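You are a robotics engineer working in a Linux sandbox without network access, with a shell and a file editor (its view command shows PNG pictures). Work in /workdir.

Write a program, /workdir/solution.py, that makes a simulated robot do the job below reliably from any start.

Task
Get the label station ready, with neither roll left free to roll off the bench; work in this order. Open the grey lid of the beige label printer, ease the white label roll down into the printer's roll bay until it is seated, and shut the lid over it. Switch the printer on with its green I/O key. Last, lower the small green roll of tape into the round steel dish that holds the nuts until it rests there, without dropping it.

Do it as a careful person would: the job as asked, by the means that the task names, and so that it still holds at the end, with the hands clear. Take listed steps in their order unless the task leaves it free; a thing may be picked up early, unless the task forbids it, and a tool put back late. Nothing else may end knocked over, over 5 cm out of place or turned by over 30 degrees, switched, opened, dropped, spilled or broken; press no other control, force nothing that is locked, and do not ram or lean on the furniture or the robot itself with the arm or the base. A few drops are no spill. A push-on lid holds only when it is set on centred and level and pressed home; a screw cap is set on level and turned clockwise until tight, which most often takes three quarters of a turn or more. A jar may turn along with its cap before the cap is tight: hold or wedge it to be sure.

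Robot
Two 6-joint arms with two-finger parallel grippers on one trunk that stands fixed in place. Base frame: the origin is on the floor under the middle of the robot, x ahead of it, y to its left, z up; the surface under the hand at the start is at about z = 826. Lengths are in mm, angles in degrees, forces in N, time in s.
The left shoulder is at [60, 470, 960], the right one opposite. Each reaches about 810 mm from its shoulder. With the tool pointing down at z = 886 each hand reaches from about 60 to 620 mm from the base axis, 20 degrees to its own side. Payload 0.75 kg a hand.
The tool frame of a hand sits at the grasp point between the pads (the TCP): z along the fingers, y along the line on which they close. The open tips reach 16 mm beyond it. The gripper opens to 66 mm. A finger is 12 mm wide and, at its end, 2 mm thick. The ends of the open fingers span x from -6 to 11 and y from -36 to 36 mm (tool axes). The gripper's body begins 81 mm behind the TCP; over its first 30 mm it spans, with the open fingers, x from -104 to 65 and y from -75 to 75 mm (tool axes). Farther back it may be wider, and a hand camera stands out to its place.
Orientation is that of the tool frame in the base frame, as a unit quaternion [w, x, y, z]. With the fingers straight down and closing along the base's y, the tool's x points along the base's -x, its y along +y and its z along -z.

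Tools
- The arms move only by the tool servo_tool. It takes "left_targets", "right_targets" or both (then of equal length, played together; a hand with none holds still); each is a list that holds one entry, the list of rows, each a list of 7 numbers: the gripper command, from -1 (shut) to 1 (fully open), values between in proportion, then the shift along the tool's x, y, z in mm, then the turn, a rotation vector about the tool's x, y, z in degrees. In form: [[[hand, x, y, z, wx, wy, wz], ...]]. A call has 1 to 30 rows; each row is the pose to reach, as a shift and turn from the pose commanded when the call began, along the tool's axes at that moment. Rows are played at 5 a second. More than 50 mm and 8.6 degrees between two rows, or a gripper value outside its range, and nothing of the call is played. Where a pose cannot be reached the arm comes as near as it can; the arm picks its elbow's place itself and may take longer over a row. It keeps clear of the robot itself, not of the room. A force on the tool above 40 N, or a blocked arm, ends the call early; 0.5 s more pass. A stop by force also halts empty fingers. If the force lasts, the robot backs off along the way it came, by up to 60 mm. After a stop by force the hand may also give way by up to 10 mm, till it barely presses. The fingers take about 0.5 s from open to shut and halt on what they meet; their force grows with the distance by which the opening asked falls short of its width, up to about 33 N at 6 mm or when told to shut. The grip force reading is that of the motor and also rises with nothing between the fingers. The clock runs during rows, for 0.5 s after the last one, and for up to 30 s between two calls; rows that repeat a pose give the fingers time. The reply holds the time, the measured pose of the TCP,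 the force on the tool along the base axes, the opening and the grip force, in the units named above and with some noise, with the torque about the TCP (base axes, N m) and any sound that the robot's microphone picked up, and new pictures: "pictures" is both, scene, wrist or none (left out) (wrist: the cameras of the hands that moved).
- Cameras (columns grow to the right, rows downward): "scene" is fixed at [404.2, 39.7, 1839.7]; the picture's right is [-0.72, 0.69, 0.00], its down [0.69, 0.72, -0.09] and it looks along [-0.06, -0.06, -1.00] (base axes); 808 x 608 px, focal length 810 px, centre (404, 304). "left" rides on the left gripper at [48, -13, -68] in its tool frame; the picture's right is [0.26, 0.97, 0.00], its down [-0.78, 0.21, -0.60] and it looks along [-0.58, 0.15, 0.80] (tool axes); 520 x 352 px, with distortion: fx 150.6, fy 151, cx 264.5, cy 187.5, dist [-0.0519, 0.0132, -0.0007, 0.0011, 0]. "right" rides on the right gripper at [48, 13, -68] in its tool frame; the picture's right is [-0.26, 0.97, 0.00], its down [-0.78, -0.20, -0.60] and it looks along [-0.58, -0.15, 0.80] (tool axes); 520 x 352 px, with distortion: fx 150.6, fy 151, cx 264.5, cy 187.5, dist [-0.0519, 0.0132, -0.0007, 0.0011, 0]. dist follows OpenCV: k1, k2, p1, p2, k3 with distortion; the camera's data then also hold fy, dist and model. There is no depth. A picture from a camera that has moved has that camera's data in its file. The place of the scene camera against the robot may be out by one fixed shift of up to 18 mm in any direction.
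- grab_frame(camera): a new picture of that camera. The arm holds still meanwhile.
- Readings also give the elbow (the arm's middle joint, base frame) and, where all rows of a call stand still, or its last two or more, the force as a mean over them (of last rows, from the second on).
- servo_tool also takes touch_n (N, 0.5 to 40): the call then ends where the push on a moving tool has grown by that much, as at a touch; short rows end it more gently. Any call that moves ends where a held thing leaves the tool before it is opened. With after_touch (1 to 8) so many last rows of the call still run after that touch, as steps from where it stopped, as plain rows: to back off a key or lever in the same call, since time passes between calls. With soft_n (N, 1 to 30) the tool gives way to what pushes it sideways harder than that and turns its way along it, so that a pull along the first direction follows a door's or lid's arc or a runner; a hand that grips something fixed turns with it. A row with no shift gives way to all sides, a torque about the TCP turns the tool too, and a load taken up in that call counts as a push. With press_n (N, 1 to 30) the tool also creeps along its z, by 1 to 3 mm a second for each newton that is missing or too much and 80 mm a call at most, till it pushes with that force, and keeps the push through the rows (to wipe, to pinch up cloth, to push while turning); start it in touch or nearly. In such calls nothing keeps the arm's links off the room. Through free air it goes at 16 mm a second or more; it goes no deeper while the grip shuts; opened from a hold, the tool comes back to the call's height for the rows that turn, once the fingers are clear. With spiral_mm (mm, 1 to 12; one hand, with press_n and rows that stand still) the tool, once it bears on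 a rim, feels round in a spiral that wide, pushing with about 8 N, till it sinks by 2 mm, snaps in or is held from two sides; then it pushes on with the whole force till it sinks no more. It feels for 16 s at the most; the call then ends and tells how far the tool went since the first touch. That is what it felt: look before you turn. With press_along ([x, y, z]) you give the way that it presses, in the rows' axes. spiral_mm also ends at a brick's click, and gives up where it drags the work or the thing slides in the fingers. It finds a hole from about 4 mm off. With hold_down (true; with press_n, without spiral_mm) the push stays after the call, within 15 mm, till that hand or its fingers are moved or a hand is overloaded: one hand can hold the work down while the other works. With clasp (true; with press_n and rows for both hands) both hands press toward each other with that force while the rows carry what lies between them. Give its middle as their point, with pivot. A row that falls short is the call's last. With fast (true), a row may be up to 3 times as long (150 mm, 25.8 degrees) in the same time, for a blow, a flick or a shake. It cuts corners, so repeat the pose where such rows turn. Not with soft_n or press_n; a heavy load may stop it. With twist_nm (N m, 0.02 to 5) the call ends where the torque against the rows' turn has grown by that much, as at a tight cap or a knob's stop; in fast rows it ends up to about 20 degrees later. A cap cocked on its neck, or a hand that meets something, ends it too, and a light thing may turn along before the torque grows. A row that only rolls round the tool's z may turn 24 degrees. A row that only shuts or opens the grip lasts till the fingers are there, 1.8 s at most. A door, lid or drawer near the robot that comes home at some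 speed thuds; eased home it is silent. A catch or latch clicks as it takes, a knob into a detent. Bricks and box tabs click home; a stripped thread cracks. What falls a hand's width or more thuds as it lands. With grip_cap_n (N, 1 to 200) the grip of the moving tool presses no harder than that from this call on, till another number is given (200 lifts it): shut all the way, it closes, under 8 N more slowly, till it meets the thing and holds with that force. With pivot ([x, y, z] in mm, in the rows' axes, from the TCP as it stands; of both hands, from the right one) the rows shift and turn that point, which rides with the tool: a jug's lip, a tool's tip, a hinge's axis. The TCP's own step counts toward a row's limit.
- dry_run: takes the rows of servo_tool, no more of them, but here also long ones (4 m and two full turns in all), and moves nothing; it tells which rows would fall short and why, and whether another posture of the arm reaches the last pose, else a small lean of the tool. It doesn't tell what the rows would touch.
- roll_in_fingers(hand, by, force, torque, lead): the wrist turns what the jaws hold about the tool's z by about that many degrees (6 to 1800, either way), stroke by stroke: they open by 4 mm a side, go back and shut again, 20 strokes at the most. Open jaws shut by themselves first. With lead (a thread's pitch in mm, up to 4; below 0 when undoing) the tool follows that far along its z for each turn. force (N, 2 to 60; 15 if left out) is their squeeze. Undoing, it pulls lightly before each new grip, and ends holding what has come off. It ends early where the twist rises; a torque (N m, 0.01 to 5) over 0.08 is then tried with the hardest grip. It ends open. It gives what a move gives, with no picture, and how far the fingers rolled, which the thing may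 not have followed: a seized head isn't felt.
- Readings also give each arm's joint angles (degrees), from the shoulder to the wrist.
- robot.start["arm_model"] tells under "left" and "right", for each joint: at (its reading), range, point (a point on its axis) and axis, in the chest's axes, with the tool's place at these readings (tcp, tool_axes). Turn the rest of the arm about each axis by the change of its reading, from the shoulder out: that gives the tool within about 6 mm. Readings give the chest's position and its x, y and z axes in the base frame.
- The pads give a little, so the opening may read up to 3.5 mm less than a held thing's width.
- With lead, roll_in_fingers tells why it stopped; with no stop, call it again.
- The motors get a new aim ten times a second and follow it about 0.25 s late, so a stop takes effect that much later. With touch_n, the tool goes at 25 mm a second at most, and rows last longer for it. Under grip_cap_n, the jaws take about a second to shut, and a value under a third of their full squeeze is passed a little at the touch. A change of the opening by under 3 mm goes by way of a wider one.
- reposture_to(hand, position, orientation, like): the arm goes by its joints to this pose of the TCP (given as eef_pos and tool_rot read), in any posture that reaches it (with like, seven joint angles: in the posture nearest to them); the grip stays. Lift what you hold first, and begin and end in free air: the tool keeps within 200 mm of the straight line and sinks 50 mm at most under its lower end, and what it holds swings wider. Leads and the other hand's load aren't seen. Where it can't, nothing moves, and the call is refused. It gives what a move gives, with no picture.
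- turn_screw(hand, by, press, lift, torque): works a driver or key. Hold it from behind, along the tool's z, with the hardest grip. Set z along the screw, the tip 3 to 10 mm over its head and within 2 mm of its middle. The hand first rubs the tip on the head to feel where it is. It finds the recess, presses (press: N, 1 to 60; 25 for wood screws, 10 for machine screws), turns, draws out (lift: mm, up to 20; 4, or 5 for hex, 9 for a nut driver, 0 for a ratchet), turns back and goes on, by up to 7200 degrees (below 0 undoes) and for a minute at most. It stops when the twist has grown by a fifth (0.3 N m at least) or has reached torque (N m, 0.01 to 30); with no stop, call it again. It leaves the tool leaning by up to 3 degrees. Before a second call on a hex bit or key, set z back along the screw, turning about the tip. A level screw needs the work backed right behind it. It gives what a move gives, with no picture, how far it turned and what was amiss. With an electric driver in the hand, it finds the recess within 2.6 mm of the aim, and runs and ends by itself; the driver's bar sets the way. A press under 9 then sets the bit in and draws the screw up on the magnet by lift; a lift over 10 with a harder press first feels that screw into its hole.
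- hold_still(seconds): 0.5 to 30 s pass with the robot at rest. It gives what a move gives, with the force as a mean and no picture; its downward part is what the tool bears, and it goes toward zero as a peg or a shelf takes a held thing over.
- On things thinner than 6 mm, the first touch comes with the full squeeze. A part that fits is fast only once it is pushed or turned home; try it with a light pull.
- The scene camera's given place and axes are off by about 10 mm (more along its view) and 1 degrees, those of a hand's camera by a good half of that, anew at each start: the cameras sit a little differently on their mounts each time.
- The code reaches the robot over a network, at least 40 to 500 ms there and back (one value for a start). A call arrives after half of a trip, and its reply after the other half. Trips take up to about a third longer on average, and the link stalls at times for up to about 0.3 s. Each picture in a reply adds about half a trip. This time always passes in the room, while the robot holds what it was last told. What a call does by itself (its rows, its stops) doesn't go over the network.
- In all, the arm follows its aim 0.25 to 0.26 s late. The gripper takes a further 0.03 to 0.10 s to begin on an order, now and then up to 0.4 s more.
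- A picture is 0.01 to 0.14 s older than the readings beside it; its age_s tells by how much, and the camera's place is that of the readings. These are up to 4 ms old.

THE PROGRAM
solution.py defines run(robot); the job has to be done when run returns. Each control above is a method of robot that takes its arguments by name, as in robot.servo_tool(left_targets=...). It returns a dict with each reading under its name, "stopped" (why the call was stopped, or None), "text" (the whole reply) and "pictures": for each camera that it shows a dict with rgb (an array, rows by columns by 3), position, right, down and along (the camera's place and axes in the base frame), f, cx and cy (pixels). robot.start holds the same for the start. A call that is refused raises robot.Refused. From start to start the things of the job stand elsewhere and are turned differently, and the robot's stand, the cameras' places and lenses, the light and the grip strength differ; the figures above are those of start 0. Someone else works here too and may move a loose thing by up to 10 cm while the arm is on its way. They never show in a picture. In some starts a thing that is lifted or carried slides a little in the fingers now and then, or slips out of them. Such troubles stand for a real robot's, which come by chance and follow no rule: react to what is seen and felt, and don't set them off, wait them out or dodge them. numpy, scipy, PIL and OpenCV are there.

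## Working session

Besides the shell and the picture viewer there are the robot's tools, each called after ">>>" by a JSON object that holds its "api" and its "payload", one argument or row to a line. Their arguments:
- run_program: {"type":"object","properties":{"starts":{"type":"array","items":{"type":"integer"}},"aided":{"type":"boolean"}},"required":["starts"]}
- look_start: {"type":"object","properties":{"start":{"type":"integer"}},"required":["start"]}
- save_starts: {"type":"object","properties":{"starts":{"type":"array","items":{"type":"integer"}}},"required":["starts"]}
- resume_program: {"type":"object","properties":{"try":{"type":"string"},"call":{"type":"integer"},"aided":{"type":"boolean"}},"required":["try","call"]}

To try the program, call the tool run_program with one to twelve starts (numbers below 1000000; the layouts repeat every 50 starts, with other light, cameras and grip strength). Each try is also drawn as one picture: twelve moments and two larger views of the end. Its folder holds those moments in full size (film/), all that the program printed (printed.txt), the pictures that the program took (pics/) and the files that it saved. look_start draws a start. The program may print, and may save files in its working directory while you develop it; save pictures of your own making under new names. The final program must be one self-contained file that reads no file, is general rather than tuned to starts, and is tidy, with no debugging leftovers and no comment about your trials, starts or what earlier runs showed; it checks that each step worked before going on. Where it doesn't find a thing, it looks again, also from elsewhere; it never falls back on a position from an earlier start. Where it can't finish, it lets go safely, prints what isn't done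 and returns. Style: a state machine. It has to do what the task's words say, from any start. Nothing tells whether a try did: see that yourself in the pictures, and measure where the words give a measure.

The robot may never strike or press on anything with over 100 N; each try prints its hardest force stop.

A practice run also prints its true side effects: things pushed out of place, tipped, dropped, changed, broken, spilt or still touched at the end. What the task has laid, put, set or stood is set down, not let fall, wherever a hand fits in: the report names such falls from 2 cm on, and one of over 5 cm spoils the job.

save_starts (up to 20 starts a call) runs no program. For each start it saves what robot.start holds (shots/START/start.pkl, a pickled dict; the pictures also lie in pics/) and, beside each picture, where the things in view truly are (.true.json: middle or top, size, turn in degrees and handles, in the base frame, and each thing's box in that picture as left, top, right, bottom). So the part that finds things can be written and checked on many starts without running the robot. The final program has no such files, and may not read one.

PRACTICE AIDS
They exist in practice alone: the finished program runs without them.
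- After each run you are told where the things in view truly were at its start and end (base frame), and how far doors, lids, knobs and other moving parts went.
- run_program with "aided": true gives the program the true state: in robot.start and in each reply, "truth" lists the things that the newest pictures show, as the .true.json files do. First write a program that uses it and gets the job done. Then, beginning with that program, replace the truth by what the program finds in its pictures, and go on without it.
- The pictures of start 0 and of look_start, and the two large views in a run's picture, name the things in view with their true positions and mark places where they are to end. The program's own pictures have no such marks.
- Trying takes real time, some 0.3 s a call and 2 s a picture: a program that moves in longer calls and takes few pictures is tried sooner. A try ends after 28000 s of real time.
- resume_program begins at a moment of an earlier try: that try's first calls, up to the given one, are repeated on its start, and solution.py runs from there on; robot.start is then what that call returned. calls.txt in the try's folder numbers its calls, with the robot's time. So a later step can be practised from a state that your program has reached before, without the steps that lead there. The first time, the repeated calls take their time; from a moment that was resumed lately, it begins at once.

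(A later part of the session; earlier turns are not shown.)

```bash
cd /workdir; cat src/60_paths.py src/65_plans.py src/70_eyes.py
```

```text
# ---------------------------------------------------------------- paths of the hands


def camera_on(arm, target, axes, distance):
    """The tool pose with these axes whose camera has a target at this distance, just over the fingers."""
    return tool_at(target - distance * axes @ unit(vec(-0.15, 0, 1)), axes, arm.camera.p)


def vantage_points(arm, target, shapes):
    """Joint angles from which the hand's camera sees a target, each as unlike the ones before as can be."""
    poses = [camera_on(arm, target, pointing(arm.side * azimuth, dip, roll), distance)
             for azimuth in (10, 45, 80) for dip in (35, 55, 75) for roll in (-90, -30, 30, 90) for distance in (170, 210)]
    choice = [q for pose in poses for q in arm.postures(pose)
              if arm.margin([(pose, WIDE)], q, [BENCH]) > 12 and arm.clearance(q, WIDE, shapes) > 45]
    taken = []
    while choice:
        unlike = [min(np.abs(q - other).clip(0, 100).sum() for other in taken) if taken else -np.abs(q - arm.joints).sum()
                  for q in choice]
        taken.append(choice.pop(int(np.argmax(unlike))))
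        yield taken[-1]


TAB_POINTS = vec(24, 0, 32) + lattice((8, 30, 3), 1)
TAB_SLACK, STAND_OFF = 11.0, 1.3


def round_tab(printer, angle, style, off=0.0):
    """The left hand with a finger loosely on either side of the lid's tab, and its opening.

    style tells by how much the hand swings out in the middle of the arc, and swings in and dips at its top;
    off (0 to 1 and more) draws it away from the tab."""
    lid, share, (bulge, veer, dip) = printer @ lid_pose(angle), max(angle, 0) / LID_STOP, style
    z = printer.R @ pointing(-50 - bulge * np.sin(np.pi * share) + veer * share, 18 + dip * share)[:, 2]
    y = unit(np.cross(z, lid.R[:, 0]))
    pose = tool_at(lid([24, 6, 32]), np.column_stack([np.cross(y, z), y, z]))
    x, across, depth = (pose.inv()(lid(TAB_POINTS)) - vec(TIP_X, 0, TIP_Z)).T * vec(1, 1, -1)[:, None]
    across = across[(depth > 0) & (x < 7 + 0.21 * depth)]
    shift = y * (across.min() + across.max()) / 2 - 25 * off * (z + lid.R[:, 0])
    return pose.shifted(shift), min(np.ptp(across) + TAB_SLACK + 0.2 * angle * min(off, 1), WIDE)


def lid_arc(printer, start, end, style, pitch=3):
    return [round_tab(printer, angle, style) for angle in np.linspace(start, end, int(abs(end - start) / pitch) + 2)]


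CORE_DEPTH, PAD_HEIGHT = 18.0, 7.2


def lower_tip_at(arm, point, axes, gap):
    return tool_at(point, axes, vec(TIP_X - 1, arm.side * gap / 2, TIP_Z)), gap


def into_core(arm, roll, dip):
    """From a stand-off to where the lower finger is in a lying roll's core and the upper one over it."""
    axes = roll.R @ pointing(0, dip, -90 * arm.side)
    slope = np.radians(dip) - TOE_IN
    ahead, drop = CORE_DEPTH * np.cos(slope), CORE_DEPTH * np.sin(slope)
    mouth = max(drop - 7, 0)
    stops = [(-55, 70), (-40, 46), (-20, 4 + 2 * mouth), (0, mouth), (ahead, mouth - drop - 0.5)]
    return [lower_tip_at(arm, roll([along - ROLL_HALF, 0, up]), axes, WIDE) for along, up in stops]


def closing_on_wall(arm, roll, dip, pull=1.0):
    """The fingers close on the roll's wall, and follow it as it tilts over its far edge into line with them.
    With a pull of 1 they draw it back meanwhile, so that it leans on nothing beyond it."""
    axes = roll.R @ pointing(0, dip, -90 * arm.side)
    edge, path = vec(ROLL_HALF, 0, -ROLL_RADIUS), []
    for tilt in np.linspace(0, dip, 5):
        slope = np.radians(dip - tilt) - TOE_IN
        tip = vec(CORE_DEPTH * np.cos(slope) - ROLL_HALF, 0, min(PAD_HEIGHT - CORE_DEPTH * np.sin(slope), 10))
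        gap = (ROLL_RADIUS - tip[2]) / np.cos(np.radians(dip - tilt))
        drawn = edge - vec(pull * 2 * ROLL_RADIUS * np.sin(np.radians(tilt)), 0, 0)
        path.append(lower_tip_at(arm, roll(drawn + rot_y(tilt) @ (tip - edge)), axes, gap - (1 if tilt else -2)))
    return path


def shoving(roll, axes, azimuth, distance):
    """From a stand-off, the shut fingers come down beside the roll, push it this way, and go up again."""
    stops = [(-22, 110), (-22, 70), (-22, 20), (-22, -18), (distance - 7, -18), (distance - 22, -18), (distance - 22, 70)]
    return [(tool_at(roll.p + (along - ROLL_HALF) * level(azimuth) + up * UP, axes), SHUT) for along, up in stops]


PINCH_GAP = 29.0
BAY_TILT, RIM_ROOM = 13.0, 1.0


def pinched_roll(arm):
    """Where a pinched roll should be in the tool frame: x along its axis, z towards the fingers."""
    tip = vec(TIP_X - 1, arm.side * PINCH_GAP / 2, TIP_Z)
    axes = pointing(0, 0, -90 * arm.side).T
    return Pose(tip + axes @ vec(ROLL_HALF - CORE_DEPTH, 0, -8.7), axes)


def laying_down(arm, held, roll, dip):
    """The way to lay a held roll in this pose, to let go of it and to draw back."""
    closing = closing_on_wall(arm, roll.shifted(-UP), dip, pull=0)
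    path = [(closing[-1][0].shifted(30 * UP), PINCH_GAP)] + closing[::-1] + into_core(arm, roll, dip)[::-1]
    return [(pose @ pinched_roll(arm) @ held.inv(), gap) for pose, gap in path]


def on_rim(arm, pose, gap):
    """A pose in the printer's frame, moved up or down till its lower finger is just over the bay's side wall."""
    depth = np.arange(0, 70, 0.5)
    back = pose(np.vstack([np.column_stack([x, arm.side * (gap / 2 + 3.2 + 0.38 * depth), TIP_Z - depth])
                           for x in (7.8 + 0.23 * depth, -1.5 - 0.35 * depth)]))
    return pose.shifted(UP * (RIM_ROOM - back[np.abs(back[:, 1] + 56 * arm.side) < 9, 2].min()))


def into_bay(arm, held, lean):
    """In the printer's frame, the hand that holds the roll as deep in the bay as it can: crosswise, its far
    end tilted down, leaning round its axis."""
    axes = rot_z(90 * arm.side) @ rot_y(BAY_TILT) @ turn([lean * arm.side, 0, 0])
    return on_rim(arm, Pose([BAY_X - 7, 3 * arm.side, 0], axes) @ held.inv(), PINCH_GAP)


def letting_down(arm, start):
    """In the printer's frame: the fingers open, and the lower one dips over the wall and draws out of the
    core, so that the roll slides down it."""
    tip = start(vec(TIP_X - 1, arm.side * PINCH_GAP / 2, TIP_Z))
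    upright = pointing(90 * arm.side, 30, -90 * arm.side)
    stages = [(start.R, 0, PINCH_GAP), (start.R, 0, PINCH_GAP + 5)]
    stages += [(turn(share * rotvec(upright @ start.R.T)) @ start.R, 3 * share, PINCH_GAP + 5 + 22 * share)
               for share in (0.25, 0.5, 0.75, 1)]
    stages += [(pointing(90 * arm.side, dip, -90 * arm.side), drawn, WIDE)
               for dip, drawn in ((38, 5), (46, 8), (54, 12), (60, 16), (60, 20), (58, 27))]
    poses = [lower_tip_at(arm, vec(tip[0], tip[1] - drawn * arm.side, 0), axes, gap) for axes, drawn, gap in stages]
    return [(on_rim(arm, pose, gap), gap) for pose, gap in poses]


def onto_point(point, axes):
    """Shut fingers over a point, close over it, and on it with their lowest corner."""
    corner = vec(TIP_X, 0, TIP_Z) - 3 * np.r_[unit(axes[2, :2]), 0]
    return [(tool_at(point + height * UP, axes, corner), SHUT) for height in (40, 8, 0)]


TAPE_GAP, TAPE_WIDE = 16.5, 34.0
OVER_DISH = 48.0


def onto_tape(tape, axes, hand):
    """From a stand-off, one finger goes into the tape's hole and one beside it, and they close on its wall.
    hand is 1 where the tape's middle is to lie towards the tool's +y, else -1."""
    outward, ahead = -hand * axes[:, 1], axes[:, 2] * vec(1, 1, 0)
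    stops = [(21, 85, TAPE_WIDE), (21, 50, TAPE_WIDE), (21, TAPE_HALF + 12, TAPE_WIDE), (21, -3, TAPE_WIDE), (22.3, -3, TAPE_GAP + 3)]
    return [(tool_at(tape.p + radius * outward + height * UP + 6 * ahead, axes), gap) for radius, height, gap in stops]


# ---------------------------------------------------------------- choosing how to do a step


def choose(plans, shapes, enough=12):
    """Takes the plan (cost, arm, path, details) with the best margin for its cost.
    Returns the joint angles to begin it with, and its details."""
    best = None
    for cost, arm, path, details in sorted(plans, key=lambda plan: plan[0]):
        if best and enough - cost <= best[0]:
            break
        margin, joints = arm.rate(path, shapes)
        if margin > 2 and (not best or min(margin, enough) - cost > best[0]):
            best = min(margin, enough) - cost, joints, details
    if not best:
        raise Trouble("the hand cannot get there")
    return best[1:]


def plan_lid(world, arm, end):
    printer, start, plans = world.printer, world.lid_angle, []
    for style in product(range(-20, 35, 4), (0, 10, 20), (10, 20)):
        off_start, off_end = (round_tab(printer, angle, style, STAND_OFF) for angle in (start, end))
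        cost = np.abs(style - vec(12, 0, 10)).sum() / 6
        plans.append((cost, arm, [off_start, *lid_arc(printer, start, end, style, 8), off_end], style))
    return choose(plans, world.shapes("lid", "printer"))


def ways_in(roll, steepest):
    """The ways to pinch a roll: its pose with x leading into the core, and the hand's dip against that."""
    if tilt_of(roll) > 15:
        spins = range(0, 360, 20) if upright(roll) else (0, -20, 20)
        return [(high_end_first(roll) @ Pose(R=turn([spin, 0, 0])), 0) for spin in spins]
    return [(way, dip) for way in (roll, roll @ END_FOR_END) for dip in range(20, steepest + 1, 5)]


def pinching(arm, way, dip):
    return into_core(arm, way, dip) + closing_on_wall(arm, way, dip)[::2]


def suits(world, arm, roll):
    """Whether this arm can pinch a roll in this pose with ease."""
    return any(arm.rate(pinching(arm, *way), world.shapes("roll"))[0] > 13 for way in ways_in(roll, 30))


def steepness(dip):
    """What it costs to go into the core at this dip: the steeper, the less room the finger has there."""
    return max(dip - 20, 0) ** 2 / 80


def plan_pinch(world, arms, roll):
    """A pinch on the roll; by the left hand if that can be, since that one loads the printer."""
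    plans = [(steepness(dip) + 6 * (arm.side > 0), arm, pinching(arm, way, dip), (arm, way, dip))
             for arm in arms for way, dip in ways_in(roll, 45)]
    return choose(plans, world.shapes("roll"))


def plan_shove(world, arms):
    """A push that brings the lying roll to where a hand can get at its core."""
    roll, plans = world.roll, []
    for quarter, distance in product(range(4), (25, 50, 75)):
        azimuth = heading(roll.R[:, 0]) + 90 * quarter
        goal = roll.shifted(distance * level(azimuth))
        outline = np.linspace(*Drum(goal @ LYING, ROLL_RADIUS, ROLL_HALF).corners().reshape(2, -1, 3), 5)
        room = min(shape.distance(outline).min() for shape in world.shapes("roll", "bench"))
        if room < 8 or world.printer.inv()(goal.p)[0] < BENCH_EDGE + 45:
            continue
        aims = [pointing(azimuth, dip, twist) for dip in (55, 70) for twist in range(0, 360, 45)]
        aims += [pointing(twist, 90) for twist in range(0, 360, 20) if quarter % 2]
        with suppress(Trouble):
            cost = steepness(plan_pinch(world, arms, goal)[1][2]) + distance / 25
            plans += [(cost, arm, shoving(roll, axes, azimuth, distance), (arm, axes, azimuth, distance))
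                      for arm, axes in product(arms, aims)]
    return choose(plans, world.shapes("roll"))


def plan_handover(world, arm, held, taker):
    """A way to lay the held roll down close by, in a pose that suits the other arm."""
    now = arm.pose @ held
    spots = lattice((140, 140, 0), 35) + vec(*now.p[:2], BENCH_Z + ROLL_RADIUS)
    inside = world.printer.inv()(spots)[:, 0] - BENCH_EDGE
    room = np.min([shape.distance(spots) for shape in world.shapes("roll", "bench")], 0)
    costs = np.linalg.norm(spots - now.p, axis=1) + 2 * np.maximum(100 - inside, 0) + 2 * np.maximum(90 - room, 0)
    free = (inside > 60) & (room > 68)
    choice = [(cost + 1.5 * abs(yaw - heading(now.R[:, 0])), yaw, *spot)
              for yaw in range(-60, 165, 15) for cost, spot in zip(costs[free], spots[free])]
    for _, yaw, *spot in sorted(choice):
        roll = Pose(spot, rot_z(yaw))
        for dip in (20, 30) if suits(world, taker, roll) else ():
            margin, joints = arm.rate(laying_down(arm, held, roll, dip), world.shapes("roll"))
            if margin > 10:
                return joints, (roll, dip)
    raise Trouble("there is no room to lay the label roll down")


def plan_bay(world, arm, held):
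    plans = []
    for lean in range(0, 41, 5):
        deepest = into_bay(arm, held, lean)
        path = [(deepest.shifted(75 * UP), PINCH_GAP)] + letting_down(arm, deepest)
        plans.append((lean / 10, arm, [(world.printer @ pose, gap) for pose, gap in path], lean))
    return choose(plans, world.shapes("printer", "roll"), 8)


def plan_press(world, arm, point):
    plans = []
    for azimuth, dip, twist in product(range(-80, 1, 20), (55, 65, 75, 85), (-90, 0, 90)):
        axes = pointing(azimuth, dip, twist)
        plans.append((abs(dip - 75) / 10 + abs(twist) / 90, arm, onto_point(point, axes), axes))
    return choose(plans, world.shapes("printer", "roll"))


def plan_dish(world, arm, held):
    """The way to set the held tape level on the nuts."""
    plans = []
    for yaw in range(-180, 180, 15):
        pose = Pose(world.dish(RESTING_TAPE), rot_z(yaw)) @ held.inv()
        turning = np.linalg.norm(rotvec(pose.R @ arm.pose.R.T))
        plans.append((turning / 15, arm, [(pose.shifted(rise * UP), TAPE_WIDE) for rise in (OVER_DISH, 0)], yaw))
    return choose(plans, world.shapes("dish", "tape"))


def plan_tape(world, arms):
    """A grip on the tape with which the hand also gets down into the dish."""
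    plans, resting = [], Pose(world.dish(RESTING_TAPE))
    for arm, dip, hand in product(arms, range(85, 45, -5), (-1, 1)):
        grips = [pointing(arm.side * azimuth, dip) for azimuth in range(-30, 121, 15)]
        at_dish = max(arm.rate(onto_tape(resting, axes, hand)[2:], world.shapes("dish", "tape"))[0] for axes in grips)
        cost = (85 - dip) / 8 + max(12 - at_dish, 0) + 3 * (arm.side < 0)
        plans += [(cost + abs(heading(axes[:, 2]) - 40 * arm.side) / 30, arm, onto_tape(world.tape, axes, hand), (arm, axes, hand))
                  for axes in grips if at_dish > 3]
    return choose(plans, world.shapes("tape"))


# ---------------------------------------------------------------- looking about

LOOKOUTS = (vec(300, 60, 1120), vec(280, 260, 1100))


class Eyes:
    """Takes pictures, and finds the things in them."""

    def __init__(self, robot, arms, world):
        self.robot, self.arms, self.world = robot, arms, world
        self.scene_correction = Pose()
        for arm in arms:
            arm.calibrate(robot.start["pictures"][arm.name])

    def scene(self):
        view = View(self.robot.grab_frame(camera="scene")["pictures"]["scene"])
        view.pose = self.scene_correction @ view.pose
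        return view

    def views(self, first):
        """A view of the scene camera, a new one, and then the hands' views from over the bench."""
        yield first
        yield self.scene()
        for arm in self.arms:
            for place in LOOKOUTS:
                lookout = Pose(place * vec(1, -arm.side, 1), pointing(25 * arm.side, 70))
                arm.travel(arm.solve(lookout, arm.home), self.world.shapes())
                view = arm.look()
                arm.park(self.world.shapes())
                yield view

    def find(self, name, finder, first):
        for view in self.views(first):
            pose = finder(view)
            if pose:
                return pose
        raise Trouble(f"the {name} is not to be seen")

    def calibrate(self):
        """Each hand looks at the printer from several sides; that tells where it and the hands truly are."""
        world, sightings = self.world, []
        world.printer = guess = levelled(world.printer, PANEL_Z)
        for arm in self.arms:
            found = 0
            for joints in islice(vantage_points(arm, world.printer([10, 0, 0]), world.shapes()), 8):
                arm.travel(joints, world.shapes())
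                span, pitch = (21, 3) if found > 1 else (45, 4)
                fit = search_fit([seen_from(arm.look(), printer_edges, world.lid_angle)], world.printer, (span,) * 3,
                                 near(world.printer, span, 4), pitch)
                if fit.good(60, 0.6):
                    sightings.append((arm, arm.readings, arm.pose.inv() @ fit.pose, fit.firmness))
                    world.printer = calibrate_arms(self.arms, sightings, guess)
                    found += 1
                if found == 4:
                    break
            arm.park(world.shapes())
            if found < 3:
                raise Trouble(f"the {arm.name} hand's camera does not make out the printer")
        seen = find_printer(self.scene(), world.lid_angle) or find_printer(self.scene(), world.lid_angle)
        if not seen:
            raise Trouble("the scene camera does not make out the printer")
        self.scene_correction = world.printer @ seen.inv() @ self.scene_correction


def printer_from_above(view, known, lid_angle):
    """The printer's pose in the scene camera's view; the known one unless it has been moved."""
    seen = find_printer(view, lid_angle)
    seen = seen and levelled(seen, known.p[2])
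    return seen if seen and differ(seen, known, 3, 1) else known


def printer_near(view, known, lid_angle):
    """The printer's pose as a hand's view has it."""
    fit = search_fit([seen_from(view, printer_edges, lid_angle)], known, (9, 9, 9), near(known, 2, 0.4), tries=2)
    return fit.pose if fit.good(30, 0.5) else known


def lid_from_above(view, printer, known):
    """The lid's angle in the scene camera's view; the known one as long as the view agrees with it."""
    angles = np.arange(40, LID_STOP, 2) if lid_raised(view, printer) else np.arange(0, 40, 2)
    angle, score = find_lid_angle(view, printer, angles)
    if angles[0] <= known <= angles[-1] + 2 and find_lid_angle(view, printer, known + vec(-4, -2, 0).clip(-known))[1] > score - 0.03:
        return known
    return angle


def lid_near(view, printer, expected):
    return find_lid_angle(view, printer, np.arange(max(expected - 12, 0), min(expected + 12, LID_STOP) + 1))[0]


def roll_near(view, known):
    """The label roll near its known pose, with x the way that it was; None if it is not there."""
    if known.p[2] > BENCH_Z + ROLL_HALF + 10:
        fit = fit_edges([seen_from(view, roll_edges, ANY)], known, near(known, 1.5, 1))
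        return fit.pose if fit.good(20, 0.3) else None
    roll = best_of([fit_standing(view, known, 6, roll_edges, swivel=3)], 25, 0.8)
    roll = on_bench(roll or best_of(fit_roll(view, known.p, heading(known.R[:, 0]) + vec(0, 45, 90, 135), 24), 25, 0.55))
    if roll and upright(roll) and upright(known):
        return Pose(roll.p, known.R)
    return roll @ END_FOR_END if roll and roll.R[:, 0] @ known.R[:, 0] < 0 else roll


def tape_near(view, known):
    tape = best_of([fit_standing(view, known, 24, tape_edges)], 25, 0.55)
    return tape and Pose(vec(*tape.p[:2], (tape.p[2] + BENCH_Z + TAPE_HALF) / 2))


def held_near(arm, view, held, model, *args):
    """Where a held thing now is in the tool frame."""
    known = arm.pose @ held
    guesses = [known] + [arm.pose @ Pose(R=rot_y(swing)) @ held for swing in (-20, 20)]
    fits = [search_fit([seen_from(view, model, *args)], guess, (9, 9, 9), near(guess, 6, 8), tries=3) for guess in guesses]
    pose = best_of(fits[:1], 25, 0.8) or best_of(fits, 20, 0.5)
    return arm.pose.inv() @ pose if pose else held


def differ(a, b, mm, degrees=180.0):
    step = a.step_to(b)
    return np.linalg.norm(step[:3]) > mm or np.linalg.norm(step[3:]) > degrees
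```

```bash
cd /workdir; cat src/80_job.py src/90_run.py; cat dev/full.py dev/inj.py dev/scen.py dev/mk.sh dev/ed.py
```

```text
# ---------------------------------------------------------------- the job

LID_OPEN, LID_ENOUGH, LID_SHUT, LID_PRESSED = 94.0, 78.0, 2.0, -3.0
VISITS, REVIEWS = 10, 50
STEPS = ("open the lid", "seat the label roll", "shut the lid", "switch the printer on", "lay the tape in the dish")


class Job:
    """The state machine. Each state is a method that returns the next one; after each step, review
    looks at the bench and finds from what it sees which step is due."""

    def __init__(self, robot):
        self.robot, self.world = robot, World()
        self.left, self.right = self.arms = [Arm(robot, name) for name in ("left", "right")]
        self.eyes = Eyes(robot, self.arms, self.world)
        self.done, self.calibrated, self.loaded = 0, False, False
        # While a thing is carried: by which arm, its pose in the tool frame, the way to put it back
        # where it came from, and the state that sets it down.
        self.carrier = self.held = self.way_back = self.onward = None

    def run(self):
        state, visits = self.find_station, Counter()
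        while state:
            visits[state] += 1
            if visits[state] > (REVIEWS if state in (self.review, self.recover) else VISITS):
                state = self.give_up
            try:
                state = state()
            except (Trouble, self.robot.Refused) as trouble:
                print(f"{state.__name__}: {trouble}")
                state = self.recover

    # ------------------------------------------------ looking

    def overview(self):
        """Parks the arms and notes where the scene camera has the loose things."""
        world = self.world
        for arm in self.arms:
            arm.park(world.shapes())
        view = self.eyes.scene()
        if world.printer:
            world.printer = printer_from_above(view, world.printer, world.lid_angle)
        else:
            world.printer = self.eyes.find("printer", lambda v: find_printer(v, world.lid_angle), view)
        world.dish, world.tape = find_dish(view) or world.dish, find_tape(view)
        world.roll = None if self.loaded else find_roll(view, world.printer)
        return view

    def find_station(self):
        self.overview()
        self.eyes.calibrate()
        self.calibrated = True
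        return self.review

    def review(self):
        world, find, view = self.world, self.eyes.find, self.overview()
        world.lid_angle = lid_from_above(view, world.printer, world.lid_angle)
        if not self.loaded:
            self.done = int(world.lid_angle >= LID_ENOUGH)
            if not self.done:
                return self.open_lid
            if bay_filled(view, world.printer):
                world.roll = None
                return self.check_bay
            world.roll = world.roll or find("label roll", lambda v: find_roll(v, world.printer), view)
            return self.fetch_roll
        self.done = 2
        if world.lid_angle > LID_SHUT:
            return self.shut_lid
        self.done = 3
        if not display_lit(view, world.printer):
            return self.switch_on
        self.done = 4
        world.dish = find("dish", find_dish, view)
        if not tape_in_dish(view, world.dish):
            world.tape = world.tape or find("tape", find_tape, view)
            return self.fetch_tape
        print("The label station is ready.")
        return None

    # ------------------------------------------------ the lid

    def swing_lid(self, end):
        world, arm = self.world, self.left
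        joints, style = plan_lid(world, arm, end)
        arm.grip(round_tab(world.printer, world.lid_angle, style, STAND_OFF)[1], wait=1)
        arm.travel(joints, world.shapes())
        view = arm.look()
        printer = printer_near(view, world.printer, world.lid_angle)
        start = lid_near(view, printer, world.lid_angle)
        arm.go(round_tab(printer, start, style, STAND_OFF), round_tab(printer, start, style), pace=8)
        arm.settle(round_tab(printer, start, style)[0])
        clicks = arm.clicks
        arm.work(lid_arc(printer, start, end, style)[1:], pace=12)
        arm.work([round_tab(printer, max(end, 0), style, off) for off in (0, STAND_OFF)], pace=12)
        latched = end < 0 and arm.clicks > clicks
        world.lid_angle = 0 if latched else lid_near(arm.look(), printer, max(end - 2, 0))
        return self.review

    def open_lid(self):
        return self.swing_lid(LID_OPEN)

    def shut_lid(self):
        return self.swing_lid(LID_PRESSED)

    # ------------------------------------------------ carrying

    def close_in(self, arm, known, see, way):
        """Brings the hand up to a thing along the first three stops of its way in, with a look at each.
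        Returns where the thing was last seen, and whether the hand has got there."""
        for stage in range(3):
            arm.go(way(known)[stage], pace=12)
            seen = see(arm.look(), known)
            if not seen or differ(seen, known, 8, 10):
                print("A thing is not where it was; looking again.")
                arm.go(way(known)[0], pace=12, free=False)
                return seen, False
            known = seen
        arm.settle(way(known)[2][0])
        return known, True

    def lift(self, arm, gaps, way_back):
        """Shuts the fingers and lifts the thing a little. gaps is the range that tells of a proper hold."""
        arm.grip(SHUT)
        if not gaps[0] < arm.gap < gaps[1]:
            arm.opening = arm.gap
            arm.work(way_back, pace=6)
            raise Trouble("the fingers did not take hold")
        raised = arm.pose.shifted(25 * UP)
        self.carrier, self.way_back = arm, (arm.solve(raised, arm.joints), way_back)
        arm.load, arm.heavy = np.array([[*self.held.p, 45]]), self.onward != self.set_tape
        arm.go(raised, pace=8, free=False)

    def see_load(self, model, *args):
        """Checks that the load is still held, and sees how; returns the view with the load masked."""
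        arm = self.carrier
        if not arm.holding:
            raise Trouble("the load has slipped out of the fingers")
        view = arm.look()
        self.held = held_near(arm, view, self.held, model, *args)
        return view

    def let_go(self, path, pace):
        arm = self.carrier
        arm.opening = arm.gap - 4
        arm.load = NO_LOAD
        arm.work(path, pace)

    # ------------------------------------------------ the label roll

    def fetch_roll(self):
        world = self.world
        try:
            joints, (arm, roll, dip) = plan_pinch(world, self.arms, world.roll)
        except Trouble:
            return self.shove_roll
        (self.right if arm is self.left else self.left).park(world.shapes())
        arm.grip(WIDE, wait=1)
        arm.travel(joints, world.shapes())
        roll, there = self.close_in(arm, roll, roll_near, lambda pose: into_core(arm, pose, dip))
        world.roll = roll
        if not there:
            return self.fetch_roll if roll else self.review
        entry = into_core(arm, roll, dip)
        arm.go(*entry[3:], pace=5, free=False)
        closing = closing_on_wall(arm, roll, dip)
        arm.work(closing, pace=5)
        self.held, self.onward = pinched_roll(arm), self.seat_roll if arm is self.left else self.lay_roll
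        self.lift(arm, (PINCH_GAP - 6, PINCH_GAP + 5), (entry + closing)[::-1])
        world.roll = None
        self.see_load(roll_edges, ANY)
        return self.onward

    def shove_roll(self):
        """Pushes the roll a little way along the bench, out of a spot where no hand can pinch it."""
        world = self.world
        for arm in self.arms:
            arm.park(world.shapes())
        joints, (arm, *push) = plan_shove(world, self.arms)
        arm.grip(SHUT, wait=1)
        arm.travel(joints, world.shapes())
        roll, there = self.close_in(arm, world.roll, roll_near, lambda pose: shoving(pose, *push))
        if there:
            arm.work(shoving(roll, *push)[3:], pace=4)
        return self.review

    def lay_roll(self):
        """Lays the held roll on the bench, turned so that the left hand can take it."""
        world, arm = self.world, self.carrier
        joints, (roll, dip) = plan_handover(world, arm, self.held, self.left)
        arm.travel(joints, world.shapes())
        self.see_load(roll_edges, ANY)
        path = laying_down(arm, self.held, roll, dip)
        arm.go(path[0][0], path[1][0], pace=6, free=False)
        world.roll = roll
        self.let_go(path[1:], pace=5)
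        return self.review

    def seat_roll(self):
        world, arm = self.world, self.left
        joints, lean = plan_bay(world, arm, self.held)
        arm.travel(joints, world.shapes())
        view = self.see_load(roll_edges, ANY)
        view.hide(Drum(arm.pose @ self.held @ LYING, ROLL_RADIUS, ROLL_HALF).corners(), 3)
        printer = printer_near(view, world.printer, world.lid_angle)
        deepest = into_bay(arm, self.held, lean)
        over = printer @ deepest.shifted(50 * UP)
        arm.go(over, pace=10)
        arm.settle(over)
        arm.go(printer @ deepest, pace=5, free=False)
        if differ(arm.pose, printer @ deepest, 9):
            raise Trouble("the label roll does not go down into the bay")
        path = [(printer @ pose, gap) for pose, gap in letting_down(arm, deepest)[1:]]
        self.let_go(path + [(path[-1][0].shifted(printer.R @ vec(0, 20, 40)), WIDE)], pace=4)
        return self.check_bay

    def check_bay(self):
        world, arm, views = self.world, self.left, []
        for joints in islice(vantage_points(arm, world.printer([BAY_X, 0, 0]), world.shapes()), 4):
            arm.travel(joints, world.shapes())
            views.append(arm.look())
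            views[-1].pose = world.printer @ printer_near(views[-1], world.printer, world.lid_angle).inv() @ views[-1].pose
            roll = find_roll_in_bay(views, world.printer) if len(views) > 1 else None
            if roll:
                self.loaded = roll.p[2] < SEATED.p[2] + 4.5 and tilt_of(roll) < 7.5 and abs(roll.R[0, 0]) < 0.3
                if self.loaded:
                    break
                print("The label roll is not seated.")
                world.roll = world.printer @ roll
                return self.fetch_roll if tilt_of(roll) > 25 else self.press_roll
        return self.review

    def press_roll(self):
        """Presses down the high end of a roll that has stuck on its way into the bay."""
        world, arm = self.world, self.left
        top = high_end_first(world.roll)([10 - ROLL_HALF, 0, ROLL_RADIUS])
        depth = np.clip(top[2] - world.printer(SEATED.p)[2] - ROLL_RADIUS + 3, 3, 20)
        joints, axes = plan_press(world, arm, top)
        arm.grip(SHUT, wait=1)
        arm.travel(joints, world.shapes())
        over, close, touching = (pose for pose, _ in onto_point(top, axes))
        arm.go(close, touching.shifted(-depth * UP), close, over, pace=5, free=False)
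        return self.check_bay

    # ------------------------------------------------ the power key

    def switch_on(self):
        world, arm = self.world, self.left
        joints, axes = plan_press(world, arm, world.printer(POWER_KEY))
        arm.grip(SHUT, wait=1)
        arm.travel(joints, world.shapes())
        view = arm.look()
        printer = printer_near(view, world.printer, 0)
        if display_lit(view, printer):
            return self.review
        over, close, touching = (pose for pose, _ in onto_point(printer(POWER_KEY), axes))
        arm.go(close, pace=8)
        arm.settle(close, within=1)
        clicks = arm.clicks
        for depth in (2, 4, 7, 10):
            if arm.clicks == clicks:
                arm.go(touching.shifted(-depth * UP), pace=4, free=False)
        arm.go(close, over, pace=8, free=False)
        return self.review

    # ------------------------------------------------ the tape

    def fetch_tape(self):
        world = self.world
        joints, (arm, axes, hand) = plan_tape(world, self.arms)
        arm.grip(TAPE_WIDE, wait=1)
        arm.travel(joints, world.shapes())
        tape, there = self.close_in(arm, world.tape, tape_near, lambda pose: onto_tape(pose, axes, hand))
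        world.tape = tape
        if not there:
            return self.fetch_tape if tape else self.review
        path = onto_tape(tape, axes, hand)
        arm.work(path[3:], pace=5)
        self.held, self.onward = arm.pose.inv() @ tape, self.set_tape
        self.lift(arm, (TAPE_GAP - 7, TAPE_GAP + 3), path[::-1])
        world.tape = None
        self.see_load(tape_edges)
        return self.onward

    def set_tape(self):
        world, arm = self.world, self.carrier
        joints, yaw = plan_dish(world, arm, self.held)
        arm.travel(joints, world.shapes())
        view = self.see_load(tape_edges)
        view.hide(Drum(arm.pose @ self.held, TAPE_RADIUS, TAPE_HALF).corners(), 3)
        dish = best_of([fit_standing(view, world.dish, 15, dish_edges)], 20, 0.6)
        if not dish:
            print("The dish is not where it was.")
            arm.travel(self.way_back[0], world.shapes())
            world.dish = find_dish(self.eyes.scene()) or find_dish(arm.look()) or world.dish
            return self.set_tape
        world.dish = Pose(vec(*dish.p[:2], (dish.p[2] + BENCH_Z + DISH_HEIGHT) / 2))
        resting = Pose(world.dish(RESTING_TAPE), rot_z(yaw)) @ self.held.inv()
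        arm.go(resting.shifted(10 * UP), pace=10)
        arm.settle(resting.shifted(10 * UP))
        arm.go(resting.shifted(-2 * UP), pace=4, free=False)
        clear = resting.shifted(1.5 * np.sign(self.held.p[1]) * resting.R[:, 1])
        self.let_go([(clear.shifted(rise * UP), TAPE_GAP + 10) for rise in (0, 20, 60)], pace=5)
        return self.review

    # ------------------------------------------------ when something goes wrong

    def draw_back(self, arm):
        """Takes an empty hand back the way that it points, and up, if it is close to anything."""
        arm.load = NO_LOAD
        for step in (-40 * arm.pose.R[:, 2] + 10 * UP, 40 * UP):
            if arm.clearance(arm.joints, arm.gap, self.world.shapes()) < 20:
                with suppress(Trouble, self.robot.Refused):
                    arm.follow(arm.pose.shifted(step), pace=8, free=False)

    def recover(self):
        for arm in self.arms:
            arm.read(self.robot.hold_still(seconds=0.5))
            if arm.holding:
                if arm.clearance(arm.joints, arm.gap, self.world.shapes(), arm.load) < 10:
                    arm.follow(arm.pose.shifted(40 * UP), pace=8, free=False)
                return self.onward
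            self.draw_back(arm)
        return self.review if self.calibrated else self.find_station

    def give_up(self):
        for arm in self.arms:
            with suppress(Trouble, self.robot.Refused):
                if arm.holding:
                    joints, path = self.way_back
                    arm.travel(joints, self.world.shapes())
                    arm.follow(path[0][0], pace=6, free=False)
                    self.let_go(path, pace=5)
                self.draw_back(arm)
                arm.park(self.world.shapes())
        print("Not done: " + "; ".join(STEPS[self.done:]) + ".")


def run(robot):
    Job(robot).run()
# full run with diagnostics (truth only for logging)
OUT=open('diag.txt','w')
def say(*a): print(*a,file=OUT,flush=True)
_print=print
def print(*a,**k):
    if 'file' in k: return _print(*a,**k)
    _print(*a,file=OUT,flush=True)
    if not str(a[0]).startswith('   ['): _print(str(a[0])[:110])
def tr(name):
    t=T.get(name); return None if t is None else np.array(t['centre'])
def status():
    if not T: return ''
    o=f"lid {lid()}"
    if 'label roll' in T: o+=' '+rel_roll()
    if 'insulating tape' in T: t=T['insulating tape']; o+=f" tape {t['centre']} {t['tilt']}"
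    return o
SEQ=[]
def wrap_state(n):
    f=getattr(Job,n)
    def g(self):
        say(f'== {n} [{len(LOG)-1}] t{self.robot.t:.0f}',status()); SEQ.append(n); return f(self)
    g.__name__=n; setattr(Job,n,g)
for n in 'find_station review open_lid shut_lid fetch_roll shove_roll lay_roll seat_roll check_bay press_roll switch_on fetch_tape set_tape recover give_up'.split(): wrap_state(n)
_best_of=best_of; LAST=[None]
def best_of(fits,p,sh):
    f=max(fits,key=lambda x:x.fitting/max(x.tried,p)); LAST[0]=f; return _best_of(fits,p,sh)
def fs(): f=LAST[0]; return f'{f.fitting}/{f.tried}'
def wrapf(n,after):
    f=globals()[n]
    def g(*a,**k):
        r=f(*a,**k)
        try: after(r,*a,**k)
        except Exception as e: say('diag error',n,repr(e))
        return r
    globals()[n]=g
def rerr(p): return '' if p is None or 'label roll' not in T else roll_err(p)
def terr(p): return '' if p is None or 'insulating tape' not in T else p.p-tr('insulating tape')
wrapf('roll_near',lambda r,v,k:(say('  roll_near',fs(),r and k.step_to(r),'err',rerr(r)),snap('roll',v,(LAST[0].pose,roll_edges))))
wrapf('tape_near',lambda r,v,k:(say('  tape_near',fs(),r and k.step_to(r),'err',terr(r)),snap('tape',v,(LAST[0].pose,tape_edges))))
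wrapf('held_near',lambda r,a,v,h,m,*x:(say('  held',fs(),'change',h.step_to(r),'err',rerr(a.pose@r) if m is roll_edges else terr(a.pose@r),'gap',a.gap),snap('held',v,(a.pose@r,m))))
wrapf('find_roll',lambda r,v,p:say('  find_roll',fs(),r and r.p,rerr(r)))
wrapf('find_tape',lambda r,v:say('  find_tape',fs(),r and r.p,terr(r)))
wrapf('find_dish',lambda r,v:say('  find_dish',fs(),r and r.p))
wrapf('find_lid_angle',lambda r,v,p,a:say('  lid',r[0],round(r[1],2),'true',lid() if T else ''))
wrapf('printer_near',lambda r,v,k,l:say('  printer_near',k.step_to(r),'err',true_printer().step_to(r) if T else ''))
wrapf('find_roll_in_bay',lambda r,v,p:(say('  in bay',fs(),r and r.p,r and r.R[:,0]*57.3,status()),[snap(f'bay{i}',x,(LAST[0].pose,roll_edges)) for i,x in enumerate(v)]))
wrapf('display_lit',lambda r,v,p:say('  lit',r,int(np.sum(((c:=patch(v,p@Pose([-1.5,0,-.7]),(5,20)))[:,1]>70)&(greenness(c)>15)))))
wrapf('as_bright_as_panel',lambda r,v,p,c,sp:say('  bright',c,round(float(np.median(patch(v,p@Pose(c),sp))/np.median(patch(v,p@Pose([-14,0,-1]),(1,50)))),2)))
wrapf('tape_in_dish',lambda r,v,d:say('  tape in dish',r))
wrapf('plan_pinch',lambda r,w,a,p:p is w.roll and say('  pinch',r[1][0].name,'az',round(heading(r[1][1].R[:,0])),'dip',r[1][2],r[0]))
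wrapf('plan_shove',lambda r,w,a:say('  shove',r[1][0].name,r[1][1][:,2],r[1][2:],r[0]))
_work=Arm.work
def work(self,path,pace):
    _work(self,path,pace); say(f'  work [{len(LOG)-1}] miss',path[-1][0].step_to(self.pose),'gap',self.gap,status())
Arm.work=work
def run(robot):
    robot=Spy(robot); t=time.process_time()
    try: Job(robot).run()
    finally:
        say('END',status()); save(); _print(' '.join(s for s in SEQ if s!='review'),f'cpu {time.process_time()-t:.0f}')
LAYOUTS={(345.0, -96.0): 0, (237.0, -71.0): 1, (330.0, -30.0): 2, (295.0, -93.0): 3, (259.0, -82.0): 4, (302.0, -61.0): 5, (326.0, -22.0): 6, (397.0, -234.0): 7, (285.0, -104.0): 8, (354.0, -152.0): 9, (350.0, -60.0): 10, (391.0, -76.0): 11, (343.0, -84.0): 12, (276.0, -38.0): 13, (304.0, -169.0): 14, (353.0, -132.0): 15, (339.0, -29.0): 16, (236.0, -65.0): 17, (285.0, -162.0): 18, (353.0, -167.0): 19}
# fault injection for practice: SCEN maps layout -> scenario
ONCE=set()
def scen(name):
    if SCEN.get(LAYOUT[0])==name and name not in ONCE: ONCE.add(name); say('>> inject',name); return True
LAYOUT=[None]
_init=Job.__init__
def init(self,robot): LAYOUT[0]=LAYOUTS.get(tuple(T['label roll']['centre'][:2])); _init(self,robot)
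Job.__init__=init
def hook(n,f):
    old=getattr(Job,n)
    def g(self): return f(self) or old(self)
    g.__name__=n; setattr(Job,n,g)
def drop(job):
    a=job.carrier; a.grip(45,wait=4); a.follow(a.pose.shifted(-30*a.pose.R[:,2]),pace=30,free=False); a.grip(SHUT,wait=3); say('>> dropped',status())
def fr(job):
    global plan_shove
    for name,quarters in(('shove side',1),('shove axial',0)):
        if scen(name):
            _s=shoving
            def only(roll,axes,az,d):
                p=_s(roll,axes,az,d); bad=round((az-heading(roll.R[:,0]))/90)%2!=quarters or d<50
                return [(x.shifted(-300*UP*bad),g) for x,g in p]
            globals()['shoving']=only
            return job.shove_roll
hook('fetch_roll',fr)
def sr(job):
    a,w=job.carrier,job.world
    if scen('drop roll'): drop(job)
    if scen('stand roll'):
        p=a.pose@job.held; best=None
        for yaw in range(0,360,20):
            t=Pose(vec(*p.p[:2],BENCH_Z+41),rot_z(yaw)@rot_y(90))@job.held.inv()
            m,q=a.rate([(t.shifted(45*UP),29),(t,45)],w.shapes())
            sc=min(m,12)-np.abs(q-a.joints).sum()/100
            if not best or sc>best[0]: best=sc,q,t
        a.travel(best[1],w.shapes()); a.go(best[2],pace=6,free=False)
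        job.let_go([(best[2].shifted(-a.side*3*best[2].R[:,1]+r*UP),40) for r in (0,60)],5); say('>> stood',status()); return job.review
    for name,tilt,y,z in(('lodge 42',42,-2,12),('lodge 22',22,-3,4)):
        if scen(name):
            t=w.printer@Pose([BAY_X-7,y,z],rot_z(-90)@rot_y(tilt))@job.held.inv()
            m,q=a.rate([(t.shifted(60*UP),29),(t,45)],w.shapes('printer')); a.travel(q,w.shapes()); a.go(t,pace=5,free=False)
            o=t.shifted(-a.side*2*t.R[:,1])
            job.let_go([(o,38),(o.shifted(-25*t.R[:,2]),42),(o.shifted(-45*t.R[:,2]+20*UP),50)],4); say('>> lodged',status()); return job.check_bay
hook('seat_roll',sr); hook('lay_roll',sr)
def st(job):
    if scen('drop tape'): drop(job)
    if scen('dish off'): job.world.dish=job.world.dish.shifted(vec(-45,-40,0))
hook('set_tape',st)
SCEN={10:'shove side',4:'shove axial',6:'drop roll',13:'stand roll',12:'lodge 42',8:'lodge 22',9:'drop tape',15:'dish off'}
#!/bin/sh
cd /workdir; cat src/[0-8]*.py dev/H.py dev/S.py "$@" > solution.py; python3 -c "import solution"
def sub(f,old,new,count=1):
    p='/workdir/src/'+f+'.py'; s=open(p).read()
    assert old in s, (f,old[:60]); open(p,'w').write(s.replace(old,new) if count==0 else s.replace(old,new,count))
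def cut(f,a,b,new):
    p='/workdir/src/'+f+'.py'; s=open(p).read(); i=s.index(a); j=len(s) if b is None else s.index(b,i)
    open(p,'w').write(s[:i]+new+s[j:])
```

```bash
cd /workdir; cut -c1-200 runs/021_start60/diag.txt | head -70
```

```text
== find_station [0] t0 lid -0.0 roll [ -55. -155.  -39.] yaw -14.0 tilt 0 tape [361.0, -260.0, 835.0] 0
  find_dish 71/72 [ 548.5 -116.5  879.6]
  find_tape 80/80 [ 367.6 -266.5  836. ] [ 6.6 -6.5  1. ]
  find_roll 48/80 None 
== review [28] t77 lid -0.0 roll [ -55. -155.  -39.] yaw -14.0 tilt 0 tape [361.0, -260.0, 835.0] 0
  find_dish 71/72 [ 526.7 -128.8  873.5]
  find_tape 80/80 [ 343.9 -275.   837. ] [-17.1 -15.    2. ]
  find_roll 69/80 [337.5 -74.3 864. ] [-12.5 -14.3   0. ] yaw -1.5 tilt -0.0/0
  bright [100. -54.  -1.] 0.3
  lid 0 0.84 true -0.0
  lid 0.0 0.84 true -0.0
== open_lid [29] t77 lid -0.0 roll [ -55. -155.  -39.] yaw -14.0 tilt 0 tape [361.0, -260.0, 835.0] 0
  printer_near [-1.4 -2.7  0.6 -0.3 -0.1 -0.6] err [-10.8 -17.    0.3  -0.3  -0.1  -1.8]
  lid 0.0 0.66 true -0.0
  work [38] miss [ 2.5 -0.6  3.  -0.5 -0.7  0.4] gap 38.6 lid 93.5 roll [ -55. -155.  -39.] yaw -14.0 tilt 0 tape [361.0, -260.0, 835.0] 0
  work [39] miss [ 0.9  0.1 -4.3  0.1  0.5  0. ] gap 56.5 lid 92.9 roll [ -55. -155.  -39.] yaw -14.0 tilt 0 tape [361.0, -260.0, 835.0] 0
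  lid 80.0 0.49 true 92.9
== review [40] t106 lid 92.9 roll [ -55. -155.  -39.] yaw -14.0 tilt 0 tape [361.0, -260.0, 835.0] 0
  find_dish 71/72 [ 526.7 -128.8  873.5]
  find_tape 80/80 [ 343.9 -275.   837.1] [-17.1 -15.    2.1]
  find_roll 69/80 [337.5 -74.3 864. ] [-12.5 -14.3   0. ] yaw -1.5 tilt -0.0/0
  bright [100. -54.  -1.] 0.99
  bright [100.  54.  -1.] 0.99
  lid 90.0 0.65 true 92.9
  lid 80.0 0.62 true 92.9
  bright [103.   0.   5.] 0.26
>> inject shove side
== shove_roll [46] t114 lid 92.9 roll [ -55. -155.  -39.] yaw -14.0 tilt 0 tape [361.0, -260.0, 835.0] 0
  shove right [ 0.2  0.6 -0.8] (np.float64(434.45693111977386), 50) [ 43.8  -4.1 115.9  26.8  40.3 -47. ]
  roll_near 31/40 [24.4  4.9  0.   0.   0.  -0.2] err [11.9 -9.4  0. ] yaw -1.7 tilt -0.0/0
A thing is not where it was; looking again.
== review [51] t125 lid 92.9 roll [ -55. -155.  -39.] yaw -14.0 tilt 0 tape [361.0, -260.0, 835.0] 0
  find_dish 71/72 [ 526.7 -128.8  873.5]
  find_tape 80/80 [ 343.9 -275.   837.1] [-17.1 -15.    2.1]
  find_roll 69/80 [337.5 -74.3 864. ] [-12.5 -14.3   0. ] yaw -1.5 tilt -0.0/0
  bright [100. -54.  -1.] 0.99
  bright [100.  54.  -1.] 0.99
  lid 90.0 0.65 true 92.9
  lid 80.0 0.63 true 92.9
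  bright [103.   0.   5.] 0.26
== fetch_roll [53] t128 lid 92.9 roll [ -55. -155.  -39.] yaw -14.0 tilt 0 tape [361.0, -260.0, 835.0] 0
  pinch left az -16 dip 20 [ 89.8  31.4  87.7 -79.1  67.1  24.1]
  roll_near 87/89 [-4.1 -0.2  0.   0.   0.  -0.7] err [-16.7 -14.5   0. ] yaw -2.2 tilt -0.0/0
  roll_near 91/91 [-0.1  0.4  0.   0.   0.   0.1] err [-16.8 -14.1   0. ] yaw -2.1 tilt -0.0/0
  roll_near 90/92 [0.1 0.8 0.  0.  0.  0. ] err [-16.7 -13.3   0. ] yaw -2.1 tilt -0.0/0
  work [64] miss [-0.2  1.4 -3.8  0.3  0.3  0.1] gap 31.1 lid 92.9 roll [ -67. -152.  -30.] yaw -15.0 tilt 15 tape [361.0, -260.0, 835.0] 0
  held 69/72 change [-0.3 -0.3 -1.6  0.5 -0.3 -0. ] err [-15.9 -12.3   0.9] yaw -2.4 tilt 20.4/20 gap 28.7
== seat_roll [67] t151 lid 92.9 roll [ -70. -152.   -3.] yaw -14.0 tilt 20 tape [361.0, -260.0, 835.0] 0
seat_roll: the hand cannot get there
== recover [67] t151 lid 92.9 roll [ -70. -152.   -3.] yaw -14.0 tilt 20 tape [361.0, -260.0, 835.0] 0
== seat_roll [68] t153 lid 92.9 roll [ -70. -152.   -2.] yaw -14.0 tilt 20 tape [361.0, -260.0, 835.0] 0
seat_roll: the hand cannot get there
== recover [68] t153 lid 92.9 roll [ -70. -152.   -2.] yaw -14.0 tilt 20 tape [361.0, -260.0, 835.0] 0
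== seat_roll [69] t154 lid 92.9 roll [ -70. -152.   -1.] yaw -14.0 tilt 20 tape [361.0, -260.0, 835.0] 0
seat_roll: the hand cannot get there
== recover [69] t154 lid 92.9 roll [ -70. -152.   -1.] yaw -14.0 tilt 20 tape [361.0, -260.0, 835.0] 0
== seat_roll [70] t156 lid 92.9 roll [ -70. -153.    0.] yaw -14.0 tilt 20 tape [361.0, -260.0, 835.0] 0
seat_roll: the hand cannot get there
== recover [70] t156 lid 92.9 roll [ -70. -153.    0.] yaw -14.0 tilt 20 tape [361.0, -260.0, 835.0] 0
== seat_roll [71] t157 lid 92.9 roll [ -70. -153.    1.] yaw -14.0 tilt 20 tape [361.0, -260.0, 835.0] 0
seat_roll: the hand cannot get there
== recover [71] t157 lid 92.9 roll [ -70. -153.    1.] yaw -14.0 tilt 20 tape [361.0, -260.0, 835.0] 0
== seat_roll [72] t158 lid 92.9 roll [ -70. -153.    1.] yaw -14.0 tilt 20 tape [361.0, -260.0, 835.0] 0
seat_roll: the hand cannot get there
== recover [72] t158 lid 92.9 roll [ -70. -153.    1.] yaw -14.0 tilt 20 tape [361.0, -260.0, 835.0] 0
== seat_roll [73] t159 lid 92.9 roll [ -70. -153.    2.] yaw -14.0 tilt 20 tape [361.0, -260.0, 835.0] 0
seat_roll: the hand cannot get there
== recover [73] t159 lid 92.9 roll [ -70. -153.    2.] yaw -14.0 tilt 20 tape [361.0, -260.0, 835.0] 0
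== seat_roll [74] t160 lid 92.9 roll [ -70. -153.    2.] yaw -14.0 tilt 20 tape [361.0, -260.0, 835.0] 0
seat_roll: the hand cannot get there
```

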